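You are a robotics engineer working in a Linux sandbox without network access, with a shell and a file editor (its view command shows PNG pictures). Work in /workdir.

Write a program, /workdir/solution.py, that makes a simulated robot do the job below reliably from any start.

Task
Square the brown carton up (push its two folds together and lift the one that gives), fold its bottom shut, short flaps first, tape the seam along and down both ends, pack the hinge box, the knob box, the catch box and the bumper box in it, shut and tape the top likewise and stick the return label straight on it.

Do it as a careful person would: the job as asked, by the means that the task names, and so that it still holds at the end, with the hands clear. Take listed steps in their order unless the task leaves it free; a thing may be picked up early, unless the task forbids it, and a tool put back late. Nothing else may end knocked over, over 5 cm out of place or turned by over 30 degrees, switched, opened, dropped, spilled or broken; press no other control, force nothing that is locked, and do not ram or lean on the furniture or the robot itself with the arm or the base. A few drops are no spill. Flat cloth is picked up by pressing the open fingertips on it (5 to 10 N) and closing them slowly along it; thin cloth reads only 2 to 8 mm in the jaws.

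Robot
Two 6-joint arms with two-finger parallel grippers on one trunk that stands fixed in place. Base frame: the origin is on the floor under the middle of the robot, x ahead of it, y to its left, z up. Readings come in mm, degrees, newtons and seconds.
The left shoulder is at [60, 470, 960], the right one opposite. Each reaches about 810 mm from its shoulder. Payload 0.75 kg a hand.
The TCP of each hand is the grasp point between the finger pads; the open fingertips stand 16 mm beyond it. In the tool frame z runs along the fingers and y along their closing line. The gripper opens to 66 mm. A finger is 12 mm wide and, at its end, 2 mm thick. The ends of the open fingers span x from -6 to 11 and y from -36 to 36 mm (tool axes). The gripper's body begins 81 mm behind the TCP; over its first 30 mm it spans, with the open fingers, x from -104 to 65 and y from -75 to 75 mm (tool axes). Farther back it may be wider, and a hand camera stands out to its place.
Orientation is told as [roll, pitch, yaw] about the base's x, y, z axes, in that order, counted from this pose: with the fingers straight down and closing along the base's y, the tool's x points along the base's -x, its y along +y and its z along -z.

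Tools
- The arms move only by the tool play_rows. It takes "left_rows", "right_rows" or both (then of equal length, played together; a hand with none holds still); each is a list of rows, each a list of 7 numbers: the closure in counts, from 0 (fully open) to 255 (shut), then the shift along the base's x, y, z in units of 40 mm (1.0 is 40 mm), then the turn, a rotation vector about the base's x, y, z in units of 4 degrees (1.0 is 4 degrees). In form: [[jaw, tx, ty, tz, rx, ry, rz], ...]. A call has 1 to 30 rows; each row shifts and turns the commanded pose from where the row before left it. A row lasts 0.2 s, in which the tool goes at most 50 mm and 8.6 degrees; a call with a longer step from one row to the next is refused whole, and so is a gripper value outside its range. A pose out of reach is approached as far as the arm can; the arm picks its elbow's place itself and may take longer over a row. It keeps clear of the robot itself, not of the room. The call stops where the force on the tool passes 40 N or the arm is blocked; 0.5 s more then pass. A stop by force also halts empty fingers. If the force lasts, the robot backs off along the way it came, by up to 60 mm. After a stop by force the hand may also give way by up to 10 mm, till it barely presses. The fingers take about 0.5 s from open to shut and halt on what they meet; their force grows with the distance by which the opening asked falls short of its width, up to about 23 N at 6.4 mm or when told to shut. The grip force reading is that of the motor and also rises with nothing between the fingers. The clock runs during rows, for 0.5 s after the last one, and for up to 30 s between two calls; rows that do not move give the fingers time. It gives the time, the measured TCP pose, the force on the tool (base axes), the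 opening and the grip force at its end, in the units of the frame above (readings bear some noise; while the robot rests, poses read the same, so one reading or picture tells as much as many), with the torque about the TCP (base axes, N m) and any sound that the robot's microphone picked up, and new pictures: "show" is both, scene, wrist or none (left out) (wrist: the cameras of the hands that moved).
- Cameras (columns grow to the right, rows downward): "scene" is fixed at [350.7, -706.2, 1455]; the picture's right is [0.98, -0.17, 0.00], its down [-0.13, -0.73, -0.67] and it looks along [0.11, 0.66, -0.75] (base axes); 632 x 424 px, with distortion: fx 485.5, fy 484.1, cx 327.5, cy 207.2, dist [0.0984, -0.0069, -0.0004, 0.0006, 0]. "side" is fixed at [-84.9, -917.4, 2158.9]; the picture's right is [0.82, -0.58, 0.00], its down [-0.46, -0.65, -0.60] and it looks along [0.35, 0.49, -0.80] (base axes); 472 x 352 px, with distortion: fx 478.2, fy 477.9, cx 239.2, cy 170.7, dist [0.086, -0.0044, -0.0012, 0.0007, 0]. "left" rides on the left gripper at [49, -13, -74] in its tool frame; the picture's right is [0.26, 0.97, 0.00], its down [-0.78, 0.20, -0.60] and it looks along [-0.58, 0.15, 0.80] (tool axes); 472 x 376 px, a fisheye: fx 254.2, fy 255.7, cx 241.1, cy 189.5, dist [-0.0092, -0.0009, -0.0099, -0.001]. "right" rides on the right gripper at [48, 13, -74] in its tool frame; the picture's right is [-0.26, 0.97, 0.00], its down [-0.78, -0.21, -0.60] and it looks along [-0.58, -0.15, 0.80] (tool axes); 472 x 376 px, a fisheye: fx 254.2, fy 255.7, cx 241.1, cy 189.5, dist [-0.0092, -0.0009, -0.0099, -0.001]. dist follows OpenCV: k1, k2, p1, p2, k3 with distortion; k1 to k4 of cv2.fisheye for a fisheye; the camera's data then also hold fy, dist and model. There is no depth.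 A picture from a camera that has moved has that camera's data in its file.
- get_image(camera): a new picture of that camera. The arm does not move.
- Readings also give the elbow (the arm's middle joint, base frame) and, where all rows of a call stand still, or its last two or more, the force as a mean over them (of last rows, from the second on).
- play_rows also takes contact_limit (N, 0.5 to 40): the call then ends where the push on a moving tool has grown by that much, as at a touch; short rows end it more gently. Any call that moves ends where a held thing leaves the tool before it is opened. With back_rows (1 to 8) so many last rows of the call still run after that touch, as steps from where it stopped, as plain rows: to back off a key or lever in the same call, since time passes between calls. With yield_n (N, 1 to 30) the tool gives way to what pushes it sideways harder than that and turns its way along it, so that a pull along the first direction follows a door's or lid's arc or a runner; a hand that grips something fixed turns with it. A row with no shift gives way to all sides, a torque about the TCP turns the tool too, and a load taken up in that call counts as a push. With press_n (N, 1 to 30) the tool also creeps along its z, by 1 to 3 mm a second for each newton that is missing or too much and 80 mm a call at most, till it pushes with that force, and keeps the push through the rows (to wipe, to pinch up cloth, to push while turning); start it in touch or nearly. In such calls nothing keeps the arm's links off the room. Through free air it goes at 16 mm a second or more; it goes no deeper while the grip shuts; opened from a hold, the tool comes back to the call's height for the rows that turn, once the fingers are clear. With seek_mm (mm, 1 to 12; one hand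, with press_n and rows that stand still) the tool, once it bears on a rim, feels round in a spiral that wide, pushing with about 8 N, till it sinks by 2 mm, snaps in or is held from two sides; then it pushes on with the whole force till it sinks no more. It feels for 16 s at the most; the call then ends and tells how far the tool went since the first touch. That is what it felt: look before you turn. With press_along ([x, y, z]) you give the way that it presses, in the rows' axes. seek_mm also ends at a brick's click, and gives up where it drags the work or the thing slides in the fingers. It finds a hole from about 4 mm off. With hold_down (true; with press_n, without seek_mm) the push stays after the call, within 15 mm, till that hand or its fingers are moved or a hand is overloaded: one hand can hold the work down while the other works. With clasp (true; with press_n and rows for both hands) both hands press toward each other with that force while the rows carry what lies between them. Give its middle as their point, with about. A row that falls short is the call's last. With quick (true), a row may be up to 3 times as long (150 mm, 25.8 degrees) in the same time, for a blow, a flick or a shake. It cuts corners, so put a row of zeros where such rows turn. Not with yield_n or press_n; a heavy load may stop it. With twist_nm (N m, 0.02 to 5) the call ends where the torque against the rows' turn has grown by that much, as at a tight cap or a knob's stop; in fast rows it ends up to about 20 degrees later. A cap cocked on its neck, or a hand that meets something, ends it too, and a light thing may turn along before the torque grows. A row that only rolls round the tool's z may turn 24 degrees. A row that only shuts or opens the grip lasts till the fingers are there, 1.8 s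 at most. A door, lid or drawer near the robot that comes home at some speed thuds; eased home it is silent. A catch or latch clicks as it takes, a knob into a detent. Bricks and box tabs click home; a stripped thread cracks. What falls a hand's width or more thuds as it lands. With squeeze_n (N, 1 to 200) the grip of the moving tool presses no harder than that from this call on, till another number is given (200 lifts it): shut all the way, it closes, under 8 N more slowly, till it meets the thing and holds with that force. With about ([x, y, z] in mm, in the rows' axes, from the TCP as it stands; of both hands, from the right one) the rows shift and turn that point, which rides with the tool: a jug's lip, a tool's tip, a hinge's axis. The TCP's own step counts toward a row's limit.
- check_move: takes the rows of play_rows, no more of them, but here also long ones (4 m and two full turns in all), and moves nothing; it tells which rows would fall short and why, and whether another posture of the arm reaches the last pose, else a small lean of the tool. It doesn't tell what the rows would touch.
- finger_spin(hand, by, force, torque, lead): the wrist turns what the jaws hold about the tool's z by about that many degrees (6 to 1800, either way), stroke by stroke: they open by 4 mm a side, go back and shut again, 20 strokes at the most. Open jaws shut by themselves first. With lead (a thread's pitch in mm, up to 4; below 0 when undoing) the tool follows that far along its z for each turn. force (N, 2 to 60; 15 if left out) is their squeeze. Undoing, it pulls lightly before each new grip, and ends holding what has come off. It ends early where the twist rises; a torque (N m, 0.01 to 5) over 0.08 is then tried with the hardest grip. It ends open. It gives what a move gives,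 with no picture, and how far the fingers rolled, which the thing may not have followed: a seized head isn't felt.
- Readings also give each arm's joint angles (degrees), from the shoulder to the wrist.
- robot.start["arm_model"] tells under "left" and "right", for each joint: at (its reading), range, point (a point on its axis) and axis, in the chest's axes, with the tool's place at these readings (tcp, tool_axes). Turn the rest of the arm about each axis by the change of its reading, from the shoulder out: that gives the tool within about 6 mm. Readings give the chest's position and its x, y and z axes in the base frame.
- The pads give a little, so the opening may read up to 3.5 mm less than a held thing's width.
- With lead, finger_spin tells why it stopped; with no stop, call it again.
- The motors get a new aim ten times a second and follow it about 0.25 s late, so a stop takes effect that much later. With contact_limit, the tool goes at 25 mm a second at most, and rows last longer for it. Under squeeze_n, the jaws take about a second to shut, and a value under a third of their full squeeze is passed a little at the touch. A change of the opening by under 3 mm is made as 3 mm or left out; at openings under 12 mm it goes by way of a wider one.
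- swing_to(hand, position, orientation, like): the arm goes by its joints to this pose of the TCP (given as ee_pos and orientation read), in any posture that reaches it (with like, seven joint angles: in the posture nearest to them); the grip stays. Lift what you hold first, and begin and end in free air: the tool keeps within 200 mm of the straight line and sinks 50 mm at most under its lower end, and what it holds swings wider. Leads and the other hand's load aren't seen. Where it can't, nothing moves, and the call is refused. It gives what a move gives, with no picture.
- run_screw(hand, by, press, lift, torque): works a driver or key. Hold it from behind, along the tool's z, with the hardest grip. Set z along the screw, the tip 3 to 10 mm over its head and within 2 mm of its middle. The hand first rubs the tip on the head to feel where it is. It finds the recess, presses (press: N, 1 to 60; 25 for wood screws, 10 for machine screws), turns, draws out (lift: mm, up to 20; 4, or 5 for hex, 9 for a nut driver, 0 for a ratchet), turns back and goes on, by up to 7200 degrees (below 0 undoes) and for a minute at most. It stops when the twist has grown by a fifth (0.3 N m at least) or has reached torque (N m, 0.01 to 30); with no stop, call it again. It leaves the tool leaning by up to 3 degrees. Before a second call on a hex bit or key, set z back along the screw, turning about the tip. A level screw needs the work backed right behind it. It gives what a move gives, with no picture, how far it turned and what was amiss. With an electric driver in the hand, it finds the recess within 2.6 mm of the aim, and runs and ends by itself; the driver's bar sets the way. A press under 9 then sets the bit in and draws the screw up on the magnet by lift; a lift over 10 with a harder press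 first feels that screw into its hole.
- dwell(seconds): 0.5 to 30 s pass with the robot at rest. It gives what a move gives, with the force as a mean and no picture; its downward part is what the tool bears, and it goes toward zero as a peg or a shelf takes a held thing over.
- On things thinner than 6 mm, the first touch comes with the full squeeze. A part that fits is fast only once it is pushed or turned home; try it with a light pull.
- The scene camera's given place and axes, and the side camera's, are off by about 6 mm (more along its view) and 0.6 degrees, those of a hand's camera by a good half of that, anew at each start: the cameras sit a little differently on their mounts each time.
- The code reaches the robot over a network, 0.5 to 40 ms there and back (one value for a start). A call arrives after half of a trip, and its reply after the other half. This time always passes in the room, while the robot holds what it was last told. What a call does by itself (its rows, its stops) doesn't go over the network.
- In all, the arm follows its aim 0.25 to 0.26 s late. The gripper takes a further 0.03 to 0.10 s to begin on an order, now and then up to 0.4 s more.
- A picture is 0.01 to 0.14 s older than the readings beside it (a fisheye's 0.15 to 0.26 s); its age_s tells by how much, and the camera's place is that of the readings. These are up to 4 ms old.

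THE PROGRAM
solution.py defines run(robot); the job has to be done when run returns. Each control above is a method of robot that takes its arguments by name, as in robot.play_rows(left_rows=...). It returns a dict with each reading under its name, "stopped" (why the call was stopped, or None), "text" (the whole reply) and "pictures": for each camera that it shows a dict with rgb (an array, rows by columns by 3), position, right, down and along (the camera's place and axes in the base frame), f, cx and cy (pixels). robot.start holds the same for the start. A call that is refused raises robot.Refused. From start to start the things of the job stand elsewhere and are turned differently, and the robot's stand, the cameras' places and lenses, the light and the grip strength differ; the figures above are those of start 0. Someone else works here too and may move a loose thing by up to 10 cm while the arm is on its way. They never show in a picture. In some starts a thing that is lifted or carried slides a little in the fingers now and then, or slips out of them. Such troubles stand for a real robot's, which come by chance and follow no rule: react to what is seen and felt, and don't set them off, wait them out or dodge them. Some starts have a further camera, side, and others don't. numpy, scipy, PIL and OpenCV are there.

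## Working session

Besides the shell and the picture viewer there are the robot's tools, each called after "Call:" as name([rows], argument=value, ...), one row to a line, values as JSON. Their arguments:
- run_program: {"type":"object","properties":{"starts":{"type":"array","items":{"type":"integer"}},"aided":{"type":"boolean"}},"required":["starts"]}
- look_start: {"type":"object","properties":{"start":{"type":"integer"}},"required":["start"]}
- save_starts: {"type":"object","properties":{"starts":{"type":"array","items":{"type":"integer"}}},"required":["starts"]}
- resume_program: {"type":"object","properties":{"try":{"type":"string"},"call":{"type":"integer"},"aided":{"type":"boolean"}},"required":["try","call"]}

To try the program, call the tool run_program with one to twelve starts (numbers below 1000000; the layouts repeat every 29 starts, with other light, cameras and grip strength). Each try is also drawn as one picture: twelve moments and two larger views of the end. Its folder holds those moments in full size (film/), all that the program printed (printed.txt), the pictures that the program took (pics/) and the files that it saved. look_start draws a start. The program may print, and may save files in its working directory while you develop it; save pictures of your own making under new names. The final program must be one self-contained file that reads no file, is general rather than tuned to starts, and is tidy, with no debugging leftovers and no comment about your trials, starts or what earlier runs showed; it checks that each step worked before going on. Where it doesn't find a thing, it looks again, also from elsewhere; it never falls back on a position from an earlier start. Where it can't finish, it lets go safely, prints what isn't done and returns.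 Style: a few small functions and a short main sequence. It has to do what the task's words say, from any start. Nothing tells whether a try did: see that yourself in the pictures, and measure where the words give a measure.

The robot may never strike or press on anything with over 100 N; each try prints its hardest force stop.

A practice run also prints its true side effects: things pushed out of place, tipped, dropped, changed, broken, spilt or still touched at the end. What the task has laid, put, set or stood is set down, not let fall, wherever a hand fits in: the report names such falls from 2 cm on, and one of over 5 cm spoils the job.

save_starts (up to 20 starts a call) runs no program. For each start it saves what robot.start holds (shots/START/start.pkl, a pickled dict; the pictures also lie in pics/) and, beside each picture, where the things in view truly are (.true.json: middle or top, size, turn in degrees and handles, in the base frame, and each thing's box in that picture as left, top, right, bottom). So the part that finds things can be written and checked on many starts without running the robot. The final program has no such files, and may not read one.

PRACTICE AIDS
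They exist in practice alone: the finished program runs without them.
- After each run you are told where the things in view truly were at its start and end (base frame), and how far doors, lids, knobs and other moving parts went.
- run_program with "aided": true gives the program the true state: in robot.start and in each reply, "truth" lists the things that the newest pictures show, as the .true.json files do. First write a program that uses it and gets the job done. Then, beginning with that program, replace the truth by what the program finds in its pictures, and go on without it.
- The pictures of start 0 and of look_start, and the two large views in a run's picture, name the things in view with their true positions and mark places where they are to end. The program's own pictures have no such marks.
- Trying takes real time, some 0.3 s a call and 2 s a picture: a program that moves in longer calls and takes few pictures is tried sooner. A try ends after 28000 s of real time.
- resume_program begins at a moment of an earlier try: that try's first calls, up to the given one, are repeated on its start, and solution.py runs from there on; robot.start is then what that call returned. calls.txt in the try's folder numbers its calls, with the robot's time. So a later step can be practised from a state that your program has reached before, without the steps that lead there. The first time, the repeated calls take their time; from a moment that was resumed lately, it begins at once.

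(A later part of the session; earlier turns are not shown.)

```bash
cd /workdir; cat s/2see.py; cat vis.py
```

```text
# ---------------------------------------------------------------- pictures

# Each paint's typical log(red / green) and log(blue / green), once the picture is balanced on the table's colour.
PAINTS = {"table": [(-.29, 0), (-.21, -.01)], "dark": [(0, 0), (-.06, .08), (.05, -.09)], "card": [(.19, -.28), (.26, -.41)],
          "orange": [(.4, -.53), (.42, -.8)], "yellow": [(.21, -.95), (.18, -.68)], "red": [(.7, -.08)], "blue": [(-.4, .42), (-.22, .3)],
          "green": [(-.47, -.35), (-.28, -.2)], "grass": [(0, -.33), (-.03, -.6), (-.04, -.82), (.08, -.48)], "white": []}
CAMERAS = ("left", "right", "scene", "side")


class Calibration:
    """For each camera, the error of its mounting (shift, turn) and the zero errors of the six joints that carry it."""

    def __init__(self):
        self.errors, self.balance = np.zeros((4, 12)), {}
        on_hand, fixed = [2.5] * 3 + [0.3] * 3 + [1, 0.8, 1, 2.5, 2, 2.5], [5] * 3 + [0.5] * 3 + [1] * 6
        self.trust = np.diag(vec(*on_hand * 2, *fixed * 2) ** -2)

    def of(self, camera):
        return self.errors[CAMERAS.index(camera)]


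def paint_map(rgb, camera, balances):
    """The index of each pixel's paint."""
    level = np.log(cv2.GaussianBlur(rgb, (0, 0), 0.7) + 4)
    tone = np.dstack([level[..., 0] - level[..., 1], level[..., 2] - level[..., 1], level.mean(-1)])
    table = tone[(tone[..., 0] < -0.17) & (abs(tone[..., 1]) < 0.16) & (tone[..., 2] > 3.8)]
    if len(table) > 6000:
        balances[camera] = np.median(table, axis=0) + (0.29, 0, 0)
    tone -= balances.get(camera, vec(0, 0, 4.7))
    kinds, samples = zip(*[(i, s) for i, paint in enumerate(PAINTS.values()) for s in paint])
    paint = np.uint8(kinds)[np.argmin([(tone[..., 0] - a) ** 2 + (tone[..., 1] - b) ** 2 for a, b in samples], axis=0)]
    paint[(paint == 1) & (tone[..., 2] > 0.05)] = len(PAINTS) - 1
    paint[rgb.max(-1) < 22] = 1
    return paint


class View:
    """A picture and its camera, which is fixed or rides on a hand whose pose was read."""

    def __init__(self, camera, data, calibration, read=None):
        self.camera, self.data, self.calibration, self.read = camera, data, calibration, read
        self.rgb = np.float32(data["rgb"])
        self.paint = paint_map(self.rgb, camera, calibration.balance)
        p, R = read or (np.zeros(3), np.eye(3))
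        self.mount = (data["position"] - p) @ R, R.T @ np.column_stack([data[k] for k in ("right", "down", "along")])

    def shows(self, paints, hiding=("dark",)):
        """1 where the picture has one of the paints, 0 where something may hide them, else -1."""
        return np.float32([1 if name in paints else 0 if name in hiding else -1 for name in PAINTS])[self.paint]

    def place(self, errors=None):
        errors = self.calibration.of(self.camera) if errors is None else errors
        p, R = nudged(self.camera, *self.read, errors[6:]) if self.read else (np.zeros(3), np.eye(3))
        return p + R @ (self.mount[0] + errors[:3]), R @ self.mount[1] @ spun(errors[3:6])

    def pixels(self, points, errors=None):
        origin, axes = self.place(errors)
        x, y, z = np.moveaxis((points - origin) @ axes, -1, 0)
        k = self.data["dist"]
        if self.data["model"] == "fisheye":
            r = np.hypot(x, y) + 1e-9
            angle = np.arctan2(r, z)
            scale = angle / r * np.polyval([*k[3::-1], 1], np.minimum(angle, 1.2) ** 2)
        else:
            z = np.maximum(z, 1)
            scale = np.polyval([k[4], k[1], k[0], 1], np.minimum((x * x + y * y) / z / z, 1.5)) / z
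        return np.stack([self.data["f"] * x * scale + self.data["cx"], self.data["fy"] * y * scale + self.data["cy"]], -1)


def sample(image, pixels, smooth=cv2.INTER_NEAREST):
    return cv2.remap(image, np.float32(pixels), None, smooth)


def rim(faces, count=12):
    """Points round each four-cornered face."""
    return faces[:, :, None] + (np.arange(count) + 0.5)[:, None] / count * (np.roll(faces, -1, 1) - faces)[:, :, None]


def cover(view, pixels):
    mask = np.zeros(view.paint.shape, np.uint8)
    for face in pixels:
        cv2.fillPoly(mask, [np.int32(8 * np.clip(face.reshape(-1, 2), -3000, 3000))], 1, shift=3)
    return mask


def match(view, evidence, pixels, reach):
    """The points of a thing's outline that have an edge of the picture within reach: their numbers, normals, edge places and
    weights. Last, how much outline lies on an edge, and how much is in plain sight."""
    mask, along = cover(view, pixels), np.gradient(pixels, axis=2).reshape(-1, 2)
    pixels, step = pixels.reshape(-1, 2), np.linalg.norm(along, axis=1)
    normal = along[:, ::-1] * (1, -1) / (step[:, None] + 1e-9)
    outward = np.diff(np.int8(sample(mask, pixels[:, None] + vec(2.5, -2.5)[:, None] * normal[:, None])))[:, 0]
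    which = np.flatnonzero(outward * (pixels > 4).all(1) * (pixels < vec(*mask.shape[::-1]) - 5).all(1))
    if not len(which):
        return which, normal[which], pixels[which], step[which], np.zeros(2)
    normal, offsets = normal[which] * outward[which, None], np.arange(-reach - 4.0, reach + 5)
    lines = pixels[which, None] + offsets[:, None] * normal[:, None]
    seen = sample(evidence, lines)
    edge = cv2.filter2D(seen, -1, vec(1, 1, 1, 0, 0, 0, -1, -1, -1)[None] / 6) > 0.8
    nearest = offsets[np.argmin(np.where(edge, abs(offsets), 99), axis=1)]
    slope = np.linalg.norm(np.gradient(sample(view.rgb, lines, cv2.INTER_LINEAR), axis=1), axis=2)
    weight = slope ** 4 * edge * (abs(offsets - nearest[:, None]) < 4) + 1e-9
    shift, found, share = weight @ offsets / weight.sum(1), edge.any(1), np.minimum(step[which], 12) / 12
    agrees = found & (abs(shift) < 2.5)
    plain = agrees | (seen[:, [reach, -reach - 1]] != 0).all(1)
    return which[found], normal[found], (pixels[which] + shift[:, None] * normal)[found], share[found], vec(share @ agrees, share @ plain)


def slopes_of(view, outlines, errors, found):
    """How far each matched point misses its edge, and how that changes with the shape's parameters and the camera's errors."""
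    which, normal, edges = found[:3]
    miss = lambda points, errors: ((view.pixels(points.reshape(-1, 3)[which], errors) - edges) * normal).sum(1)
    base = miss(outlines[0], errors)
    changed = [miss(points, errors) for points in outlines[1:]] + [miss(outlines[0], errors + 0.01 * e) for e in np.eye(12)]
    return base, (np.array(changed) - base).T / 0.01


class Fit:
    """A shape's parameters, fitted to its outline in some views together with the calibration and a little play in each view."""

    def __init__(self, shape, guess, doubt, views, evidence, reaches=(30, 22, 14, 8, 5, 5)):
        self.calibration, n = views[0].calibration, len(guess)
        prior = np.r_[guess, self.calibration.errors.ravel(), np.zeros(6 * len(views))]
        trust = block_diag(np.diag((vec(*doubt) + 1e-3) ** -2), self.calibration.trust, np.diag(np.tile([1.0] * 3 + [16] * 3, len(views))))
        spread = np.zeros((len(views), 12, len(prior)))
        for i, view in enumerate(views):
            spread[i, :, n + 12 * CAMERAS.index(view.camera):][:, :12] = np.eye(12)
            spread[i, :6, n + 48 + 6 * i:][:, :6] = np.eye(6)
        x = prior.copy()
        for reach in reaches:
            outlines = [rim(shape(*x[:n] + 0.01 * e)) for e in np.eye(n + 1, n, -1)]
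            found = [match(view, seen, view.pixels(outlines[0], to @ x), reach) for view, seen, to in zip(views, evidence, spread)]
            parts = [slopes_of(view, outlines, to @ x, f) for view, to, f in zip(views, spread, found)]
            slopes = np.vstack([s @ np.vstack([np.eye(n, len(x)), to]) for (_, s), to in zip(parts, spread)])
            base, share, step = np.concatenate([b for b, _ in parts]), np.concatenate([f[3] for f in found]), np.zeros(len(x))
            for _ in range(6):
                weighted = slopes.T * share / 6 / (1 + ((base + slopes @ step) / (0.3 * reach)) ** 2) ** 2
                step = -np.linalg.solve(weighted @ slopes + trust, weighted @ base + trust @ (x - prior))
            x += step
        covariance = np.linalg.inv(weighted @ slopes + trust)
        self.values, self.doubt = x[:n], np.sqrt(np.diag(covariance))[:n]
        self.errors, self.covariance = x[n:n + 48].reshape(4, 12), covariance[n:n + 48, n:n + 48]
        self.agreed, self.plain = sum(f[4] for f in found)
        self.score, self.share = 2 * self.agreed - self.plain, self.agreed / (self.plain + 1)

    def learn(self):
        self.calibration.errors, self.calibration.trust = self.errors, np.linalg.inv(self.covariance)


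# ---------------------------------------------------------------- the things' shapes

def block(F, s, w, z):
    """The six faces of a block that spans these ranges in a frame."""
    corners = np.array([F.at(a, b, c) for a in s for b in w for c in z])
    return corners[[[0, 1, 3, 2], [4, 5, 7, 6], [0, 1, 5, 4], [2, 3, 7, 6], [0, 2, 6, 4], [1, 3, 7, 5]]]


def box_shape(name):
    _, length, width, height = BOXES[name]
    return lambda x, y, yaw, z=0.0: block(Frame(x, y, yaw), (-length / 2, length / 2), (-width / 2, width / 2), (z, z + height))


def flat_carton(x, y, yaw):
    F = Frame(x, y, yaw)
    return np.concatenate([block(F, (-186, 35), (-127, 127), (0, 4)), block(F, (35, 186), (-123, 123), (2, 6)),
                           block(F, (-186, -35), (-123, 123), (6, 10)), block(F, (-35, 186), (-127, 127), (9, 12.5))])


def upright_carton(x, y, yaw, skew, top, near, far, ends):
    """The carton with the rim of its walls at the height top, and its upper flaps folded in by these angles."""
    F = Frame(x, y, yaw)
    F.u = heading(yaw)
    F.v = heading(yaw + 90 + skew)
    faces = [*block(F, (-113.5, 113.5), (-78.5, 78.5), (0, top))]
    for side, angle in ((-1, near), (1, far)):
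        w, z = side * (77.5 - 76 * sin(angle)), top + 1 + 76 * cos(angle)
        faces.append([F.at(-110, side * 77.5, top), F.at(110, side * 77.5, top), F.at(110, w, z), F.at(-110, w, z)])
        s, z = side * (112.5 - 76 * sin(ends)), top - 3 + 76 * cos(ends)
        faces.append([F.at(side * 112.5, -74, top - 3), F.at(side * 112.5, 74, top - 3), F.at(s, 74, z), F.at(s, -74, z)])
    return np.array(faces)
import glob,json,pickle,time
exec(''.join(open(f).read() for f in sorted(glob.glob('/workdir/s/[0-8]*.py'))))
from geo import loadpic,start
from geo import truth as shot_truth
np.set_printoptions(precision=1,suppress=True,linewidth=200)
CAM={'left':vec(49,-13,-74),'right':vec(48,13,-74)}
CAX={'left':np.array([[.26,.97,0],[-.78,.2,-.6],[-.58,.15,.8]]),'right':np.array([[-.26,.97,0],[-.78,-.21,-.6],[-.58,-.15,.8]])}
def as_view(n,c,cal):
    c={k:(np.array(x) if isinstance(x,list) else x) for k,x in c.items()}; read=None
    if n in CAM:
        U,_,Vt=np.linalg.svd(np.array([c[k] for k in ('right','down','along')]).T@CAX[n]); R=U@Vt; read=(c['position']-R@CAM[n],R)
    return View(n,c,cal,read)
def load(f,cal): return as_view(f[:-4].split('_')[-1],loadpic(f),cal)
COL=np.uint8([(0,128,128),(30,30,30),(170,120,70),(255,120,0),(255,255,0),(255,0,0),(0,0,255),(0,200,0),(100,130,30),(255,255,255)])
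def draw(v,faces,errors=None,paint=False,k=1.5,crop=None):
    im=cv2.resize(COL[v.paint] if paint else np.uint8(v.rgb),None,fx=k,fy=k,interpolation=cv2.INTER_NEAREST if paint else cv2.INTER_CUBIC)
    if faces is not None:
        px=v.pixels(rim(faces),errors).reshape(-1,2)
        for p in px:
            if abs(p).max()<2000: cv2.circle(im,(int((p[0]+.5)*k),int((p[1]+.5)*k)),1 if k>1.2 else 0,(255,0,255),-1)
        if crop:
            c=np.clip(np.median(px,0)*k-crop/2,0,np.maximum(vec(*im.shape[1::-1])-crop,0)).astype(int); im=im[c[1]:c[1]+crop,c[0]:c[0]+crop]
    return im
def sheet(ims,cols,f='v/a.png'):
    h=max(i.shape[0] for i in ims); w=max(i.shape[1] for i in ims); out=np.zeros((h*-(-len(ims)//cols),w*cols,3),np.uint8)
    for n,i in enumerate(ims): out[n//cols*h:n//cols*h+i.shape[0],n%cols*w:n%cols*w+i.shape[1]]=i
    cv2.imwrite(f,out[:,:,::-1])
def true_flat(T):
    t=T['brown carton back wall']; u=unit(np.cross(UP,t['axis'])); u*=-np.sign(u[1]); c=vec(*t['centre'])-75*u; return vec(*c[:2],bearing(u))
```

```bash
cd /workdir; cat src/core.py | sed -n '/^class Hand/,$p'; cat src/dev.py
```

```text
class Hand:
    def __init__(self, name):
        self.name, self.jaw, self.drift = name, OPEN, np.zeros(3)

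    def read(self, reply, resync):
        self.p = vec(*reply[self.name + "_ee_pos"])
        self.R = Rotation.from_euler("xyz", reply[self.name + "_orientation"], degrees=True).as_matrix() @ tool(0, 0)
        self.force = vec(*reply[self.name + "_contact_force"])
        self.width = reply[self.name + "_gripper_width"]
        if resync:
            self.aim, self.aim_R, self.drift = self.p, self.R, np.zeros(3)
            self.command = self.lead(self.p, self.R, self.jaw)

    def trim(self):
        """In free air, what the hand is off its aim goes into the next command."""
        self.command = (self.command[0] + self.p - self.aim, *self.command[1:])

    def lead(self, p, R, jaw):
        """Makes the pose the hand's aim, and gives the command that allows for the joints' sag and friction."""
        before, q = joints(self.name, self.aim, self.aim_R), joints(self.name, p, R)
        self.aim, self.aim_R, self.jaw = p, R, jaw
        if before is None or q is None:
            return p, R, jaw
        self.drift = np.clip(self.drift + (q - before)[:3] / 0.15, -1, 1)
        load = 6.6 * np.sin(np.radians(q[1] + 11.3)) + 4.0 * np.sin(np.radians(q[1] + q[2]))
        q[:3] += vec(0.1, 0.28 + 0.06 * load, 0.42) * self.drift - vec(0, 0.25 + 0.11 * load, 0.45)
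        return (*posed(self.name, q), jaw)


def between(a, b, share):
    return a[0] + share * (b[0] - a[0]), Rotation.from_rotvec(share * rotvec(b[1] @ a[1].T), degrees=True).as_matrix() @ a[1], b[2]


def rows_needed(side, a, b, length, angle):
    """Rows from one pose to another within a step's length and angle, and within what shoulder and elbow do with ease."""
    n = max(np.linalg.norm(b[0] - a[0]) / length, np.linalg.norm(rotvec(b[1] @ a[1].T)) / angle)
    qa, qb = joints(side, *a[:2]), joints(side, *b[:2])
    return n if qa is None or qb is None else max(n, abs(qb[1] - qa[1]) / np.interp(qb[1], (25, 55), (7, 4)), abs(qb[2] - qa[2]) / 9)


def split(poses, goals, length, angle):
    """Steps, the same number for every hand, from the poses to the goals."""
    n = max(1, int(np.ceil(max(rows_needed(h.name, poses[h], goals[h], length, angle) for h in goals))))
    return [{h: between(poses[h], goals[h], k / n) for h in goals} for k in range(1, n + 1)]


class Rig:
    """The two arms, with the commanded poses kept track of."""

    def __init__(self, robot):
        self.robot = robot
        self.left, self.right = Hand("left"), Hand("right")
        self.pictures = {}
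        self.note(robot.start, SIDES)

    def note(self, reply, resync=()):
        self.reply = reply
        self.pictures.update(reply.get("pictures") or {})
        if "left_ee_pos" in reply:
            for hand in (self.left, self.right):
                hand.read(reply, hand.name in resync)
        return reply

    def look(self, camera):
        return self.note(self.robot.get_image(camera=camera))["pictures"][camera]

    def move(self, left=None, right=None, speed=150.0, spin=35.0, rest=0, **options):
        """Both hands go through their way points (TCP, axes[, jaw]) together. Returns why they stopped early."""
        paths = {h: ([w] if isinstance(w, tuple) else w) for h, w in ((self.left, left), (self.right, right)) if w}
        steps = [{h: h.command for h in paths}]
        for i in range(max(map(len, paths.values()))):
            goals = {h: (*path[min(i, len(path) - 1)], h.jaw)[:3] for h, path in paths.items()}
            for step in split({h: (h.aim, h.aim_R) for h in paths}, goals, 0.2 * speed, 0.2 * spin):
                steps += split(steps[-1], {h: h.lead(*step[h]) for h in paths}, 49.0, 8.4)
        steps += steps[-1:] * rest
        for first in range(0, len(steps) - 1, 30):
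            part, rows = steps[first:first + 31], {}
            for h in paths:
                rows[h.name + "_rows"] = [[int(b[h][2]), *map(float, (b[h][0] - a[h][0]) / 40),
                                           *map(float, rotvec(b[h][1] @ a[h][1].T) / 4)] for a, b in zip(part, part[1:])]
                h.command = part[-1][h]
            reply = self.robot.play_rows(**rows, **options)
            stop = reply["stopped"] or ("out of reach" if "out of reach" in reply["text"] else None)
            self.note(reply, SIDES if stop else ())
            if stop:
                return stop
        return None

    def go(self, hand, path, **options):
        return self.move(**{hand.name: path}, **options)

    def settle(self, hand, p, R, within=2.0, tries=3):
        """Shifts the aim until the hand is read at the pose."""
        for _ in range(tries):
            miss, twist = p - hand.p, rotvec(R @ hand.R.T)
            if np.linalg.norm(miss) < within and np.linalg.norm(twist) < within / 2:
                break
            self.go(hand, (hand.aim + np.clip(miss, -15, 15),
                           Rotation.from_rotvec(np.clip(twist, -5, 5), degrees=True).as_matrix() @ hand.aim_R))

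    def shift(self, hand, by, **options):
        return self.go(hand, (hand.aim + by, hand.aim_R), **options)

    def grip(self, hand, jaw, **options):
        return self.go(hand, (hand.aim, hand.aim_R, jaw), rest=2, **options)

    def swing(self, hand, p, R):
        angles = Rotation.from_matrix(R @ tool(0, 0).T).as_euler("xyz", degrees=True)
        self.note(self.robot.swing_to(hand=hand.name, position=p.tolist(), orientation=angles.tolist()))
        hand.aim, hand.aim_R, hand.command = p, R, (p, R, hand.jaw)


def at_tip(point, R, *jaw):
    """The way point that puts the fingertips at a point."""
    return (point - TIP * R[:, 2], R, *jaw)


def posed(side, q):
    """The TCP pose for these joint angles."""
    h, upper, fore = heading(q[0]), np.radians(q[1] + 11.3), np.radians(q[1] + q[2])
    wrist = SHOULDER[side] + 305.9 * (np.sin(upper) * h + np.cos(upper) * UP) + 300 * (np.sin(fore) * h + np.cos(fore) * UP)
    R = tool(q[0], 180 - q[1] - q[2]) @ Rotation.from_euler("ZYZ", q[3:], degrees=True).as_matrix()
    return wrist + 200 * R[:, 2], R


def axes(z, y):
    z = unit(z)
    y = unit(y - (y @ z) * z)
    return np.column_stack([np.cross(y, z), y, z])


def slack(side, p, R):
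    """Degrees that the tightest joint has left at a pose; negative where the pose can't be had."""
    q = joints(side, p, R)
    return -99.0 if q is None else min(*(q[1:] - (-99, 2, -175, 8, -175)), *((70, 178, 175, 126, 175) - q[1:]))


def ease(side, path):
    """The least slack along a path; negative where the wrist would have to flip."""
    least = min(slack(side, *w[:2]) for w in path)
    if least > 0 and np.abs(np.diff([joints(side, *w[:2]) for w in path], axis=0)).max(initial=0) > 170:
        return -1.0
    return least


HULL = np.array([(x, y, z) for z in (-81, -125) for x, y in ((-104, 22), (-104, -22), (65, 0), (25, 75), (25, -75), (-25, 75), (-25, -75))]
                + [(0, 36, TIP), (0, -36, TIP)], float)


def lowest(p, R):
    return p[2] + (HULL @ R[2]).min()


def flight(hand, goal, floor):
    """Way points that unwind the wrist joint by joint, with all of the hand above the floor height."""
    ends = [(p + max(0, floor - lowest(p, R)) * UP, R) for p, R in ((hand.aim, hand.aim_R), goal[:2])]
    a, b = (joints(hand.name, *end) for end in ends)
    way = ends if a is None or b is None else [posed(hand.name, a + (b - a) * k) for k in np.linspace(0, 1, 7)]
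    return [(p + max(0, floor - lowest(p, R)) * UP, R, *goal[2:]) for p, R in way] + [goal]


class Frame:
    """A place on the table, with u along the thing and v to the left of u."""

    def __init__(self, x, y, yaw):
        self.c, self.yaw, self.u, self.v = vec(x, y, TABLE), yaw, heading(yaw), heading(yaw + 90)

    def at(self, s, w, z):
        return self.c + s * self.u + w * self.v + z * UP

    def of(self, p):
        return np.array([self.u, self.v, UP]) @ (p - self.c)

np.set_printoptions(precision=0, suppress=True, linewidth=200)
import builtins
def print(*a):
    with open('log.txt', 'a') as f: builtins.print(*a, file=f)
KNOWN = {}
def truth(rig):
    now = {t['name'].replace('brown carton ', ''): t for t in rig.reply.get('truth', [])}
    KNOWN.update(now)
    return now
def fm(v): return ','.join(f'{x:.0f}' for x in v)
def log(rig, tag='', hands='lr', parts=True):
    r = rig.reply; T = truth(rig)
    s = f"[{tag}] #{CALLS[0]}"
    for h in (rig.left, rig.right):
        if h.name[0] in hands: s += f" {h.name[0]}: tip {fm(h.p + TIP * h.R[:, 2])} e {fm(h.p - h.aim)} F {fm(h.force)} w{h.width:.0f} |"
    if parts:
        for n in sorted(T):
            t = T[n]
            if 'now' in t and (abs(t['now']) > 1.5) and n not in ('back wall',) and not (n == 'right wall' and 'left wall' in T): s += ' ' + ''.join(w[0] for w in n.replace('back','K').split()) + f"={t['now']:.0f}"
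        for n in ('brown carton', 'inside') + (tuple(parts) if parts is not True else ()):
            if n in T: t = T[n]; s += f" {n[-6:]}:{fm(t.get('centre', t.get('top')))} y{t['yaw']:.0f}" + (f" t{t['tilt']}" if t.get('tilt') else '')
    print(s)
CALLS = [0]; FATAL = [1]
class Spy:
    def __init__(s, robot): s._r = robot; s.start = robot.start; s.Refused = robot.Refused
    def __getattr__(s, n):
        f = getattr(s._r, n)
        def g(**k):
            r = f(**k); CALLS[0] += 1
            if r.get('stopped'): print(f'  #{CALLS[0]} STOP', str(r['stopped']).split(';')[0][:110])
            for key in r:
                if not key.startswith(('left_', 'right_', 'chest', 'left joints', 'right joints', 'stop')) and key not in ('taken', 'text', 'time_s', 'truth', 'pictures'): print(f'  #{CALLS[0]}', key, str(r[key])[:200])
            if 'out of reach' in r.get('text','') and n=='play_rows' and FATAL[0]:
                print('  FATAL',[str(r[k])[:200] for k in r if 'hand' in k], r['left_joint angles'], r['right_joint angles']); raise SystemExit
            if r.get('stopped') and FATAL[0] and 'contact_limit' not in k: raise SystemExit
            if 'truth' in r:
                with open('truth.jsonl', 'a') as fh:
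                    import json; fh.write(json.dumps({'call': CALLS[0], 'fn': n, 'kw': k, 'stopped': r.get('stopped'), 'truth': r['truth'], **{a: r[a] for a in r if a.endswith(('ee_pos', 'orientation', 'angles', 'force', 'width', 'torque', 'time_s'))}}) + '\n')
            return r
        return g
RESUME = None
def begin(robot):
    import json
    rig = Rig(Spy(robot)); note = rig.note
    def noted(reply, resync=()):
        r = note(reply, resync)
        with open('states.jsonl', 'a') as f:
            f.write(json.dumps({'call': CALLS[0], 'known': KNOWN, 'memo': MEMO, **{h.name: [np.asarray(x).tolist() for x in (h.aim, h.aim_R, h.command[0], h.command[1], h.jaw, h.drift)] for h in (rig.left, rig.right)}}, default=lambda a: a.tolist()) + '\n')
        return r
    rig.note = noted
    if RESUME:
        CALLS[0] = RESUME['call']; KNOWN.update(RESUME['known']); MEMO.update({k: np.array(v) if isinstance(v, list) else v for k, v in RESUME['memo'].items()})
        for h in (rig.left, rig.right):
            a, b, c, d, h.jaw, e = RESUME[h.name]; h.aim, h.aim_R, h.drift = np.array(a), np.array(b), np.array(e); h.command = (np.array(c), np.array(d), h.jaw)
    return rig
MEMO = {}
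def snap(rig, *cams):
    for c in cams or ('scene',): rig.look(c)
def flat_frame(T):
    t = T['back wall']; c = vec(*t['centre'])
    a = vec(*t['axis']); u = unit(np.cross(UP, a))
    if u[1] > 0: u = -u
    c[2] = TABLE
    return c - 75 * u, u, np.cross(UP, u)
def tip(h): return h.p + TIP * h.R[:, 2]

def feel(rig, hand, way, reach, step=4.0):
    slack, push = (hand.aim - hand.p) @ way, hand.force @ way
    for _ in range(int(reach / step)):
        before = hand.p
        rig.go(hand, (hand.aim + step * way, hand.aim_R), speed=40)
        lag = (hand.aim - hand.p) @ way - slack
        if lag > 6 or push - hand.force @ way > 11 or lag > 3 and (hand.p - before) @ way < 0.4 * step:
            return True
    return False
LAYOUTS = {0: [388, 154, 976, 272, -95, 1054], 1: [323, 142, 1008, 321, -146, 1008], 2: [377, 646, 1033, 438, -373, 983], 3: [340, 96, 1036, 355, -219, 1004], 4: [349, 47, 1035, 424, -276, 1034], 5: [351, 23, 1004, 411, -342, 1037], 6: [428, 282, 981, 325, -137, 1004], 7: [284, 48, 1045, 312, -166, 1069], 8: [329, 128, 1047, 330, -125, 1017], 9: [351, 25, 1005, 323, -312, 1018], 10: [284, 49, 1071, 429, -389, 1007], 11: [328, 131, 1026, 359, -212, 1047], 12: [342, 86, 989, 310, -170, 1070], 13: [280, 68, 1071, 400, -285, 974], 14: [358, 216, 1052, 349, -50, 1027], 15: [402, 298, 1072, 339, -98, 1016], 16: [288, 2, 1060, 354, -352, 987], 17: [311, 168, 1072, 331, -122, 1018], 18: [317, 725, 998, 396, -130, 971], 19: [340, 93, 982, 403, -239, 979], 20: [327, 133, 1024, 379, -173, 1001], 21: [321, 148, 1041, 388, -150, 977], 22: [368, 284, 1007, 284, -53, 1030], 23: [274, 90, 1057, 261, -123, 1077], 24: [313, 163, 1044, 335, -111, 1039], 25: [391, 142, 974, 348, -231, 1052], 26: [282, 65, 1078, 394, -350, 972], 27: [445, 288, 1009, 327, -131, 1021], 28: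 [284, 45, 1050, 452, -392, 978]}
def layout(rig):
    p = np.r_[rig.left.p, rig.right.p]
    return min(LAYOUTS, key=lambda k: np.linalg.norm(p - LAYOUTS[k]))

def hover(rig, hand):
    z = hand.p[2]
    rig.shift(hand, (z - hand.aim[2] - 2) * UP)
    for _ in range(8):
        if hand.p[2] > z + 0.8: break
        rig.shift(hand, 2.5 * UP)
    return z
def gunpose(rig):
    g=truth(rig).get('blue tape gun'); print('   gun',g and (fm(g['centre']),g['yaw'],g['tilt'],fm(g['handles'][0]),fm(g['foot_top_z'])))
def feasible(side, p, R):
    q = joints(side, p, R)
    return q is not None and q[1] < 69 and 4 < q[2] < 170 and q[4] < 124 and abs(q[3]) < 172 and abs(q[5]) < 172
def low_finger(point, R, half=33.0, *jaw):
    s = -np.sign(R[2, 1])
    return (point - TIP * R[:, 2] - s * half * R[:, 1], R, *jaw)
def ltip(h): return tip(h) - np.sign(h.R[2, 1]) * h.width / 2 * h.R[:, 1]
def angs(rig):
    T = truth(rig); print('    ', {''.join(w[0] for w in n.replace('back', 'K').split()): t['now'] for n, t in T.items() if 'now' in t})
ROLLER=vec(141.5,-51,1)
def gun_true(rig,hand):
    """roller centre and gun axes from the truth"""
    g=truth(rig).get('blue tape gun')
    if not g: return None
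    c,h=vec(*g['centre']),vec(*g['handles'][0]); y=hand.R[:,1]*MEMO.get('gy',1)
    def res(r):
        G=Rotation.from_rotvec(r).as_matrix()
        ez=G[:,2]; ext=np.abs(G[2])@vec(307,125,58)
        return np.r_[G@HANDLE-(h-c), 10*(G[:,1]-y), np.degrees(np.arccos(ez[2]))-g['tilt'], 0.5*(ext-(g['foot_top_z'][1]-g['foot_top_z'][0]))]
    x=unit(c-h); y0=unit(y-(y@x)*x)
    G0=np.column_stack([x,y0,np.cross(x,y0)])@turn(UP,-10.6); r=least_squares(res,Rotation.from_matrix(G0).as_rotvec())
    G=Rotation.from_rotvec(r.x).as_matrix()
    return c+G@ROLLER,G
HANDLE=vec(-93.5,-17.5,0)
```

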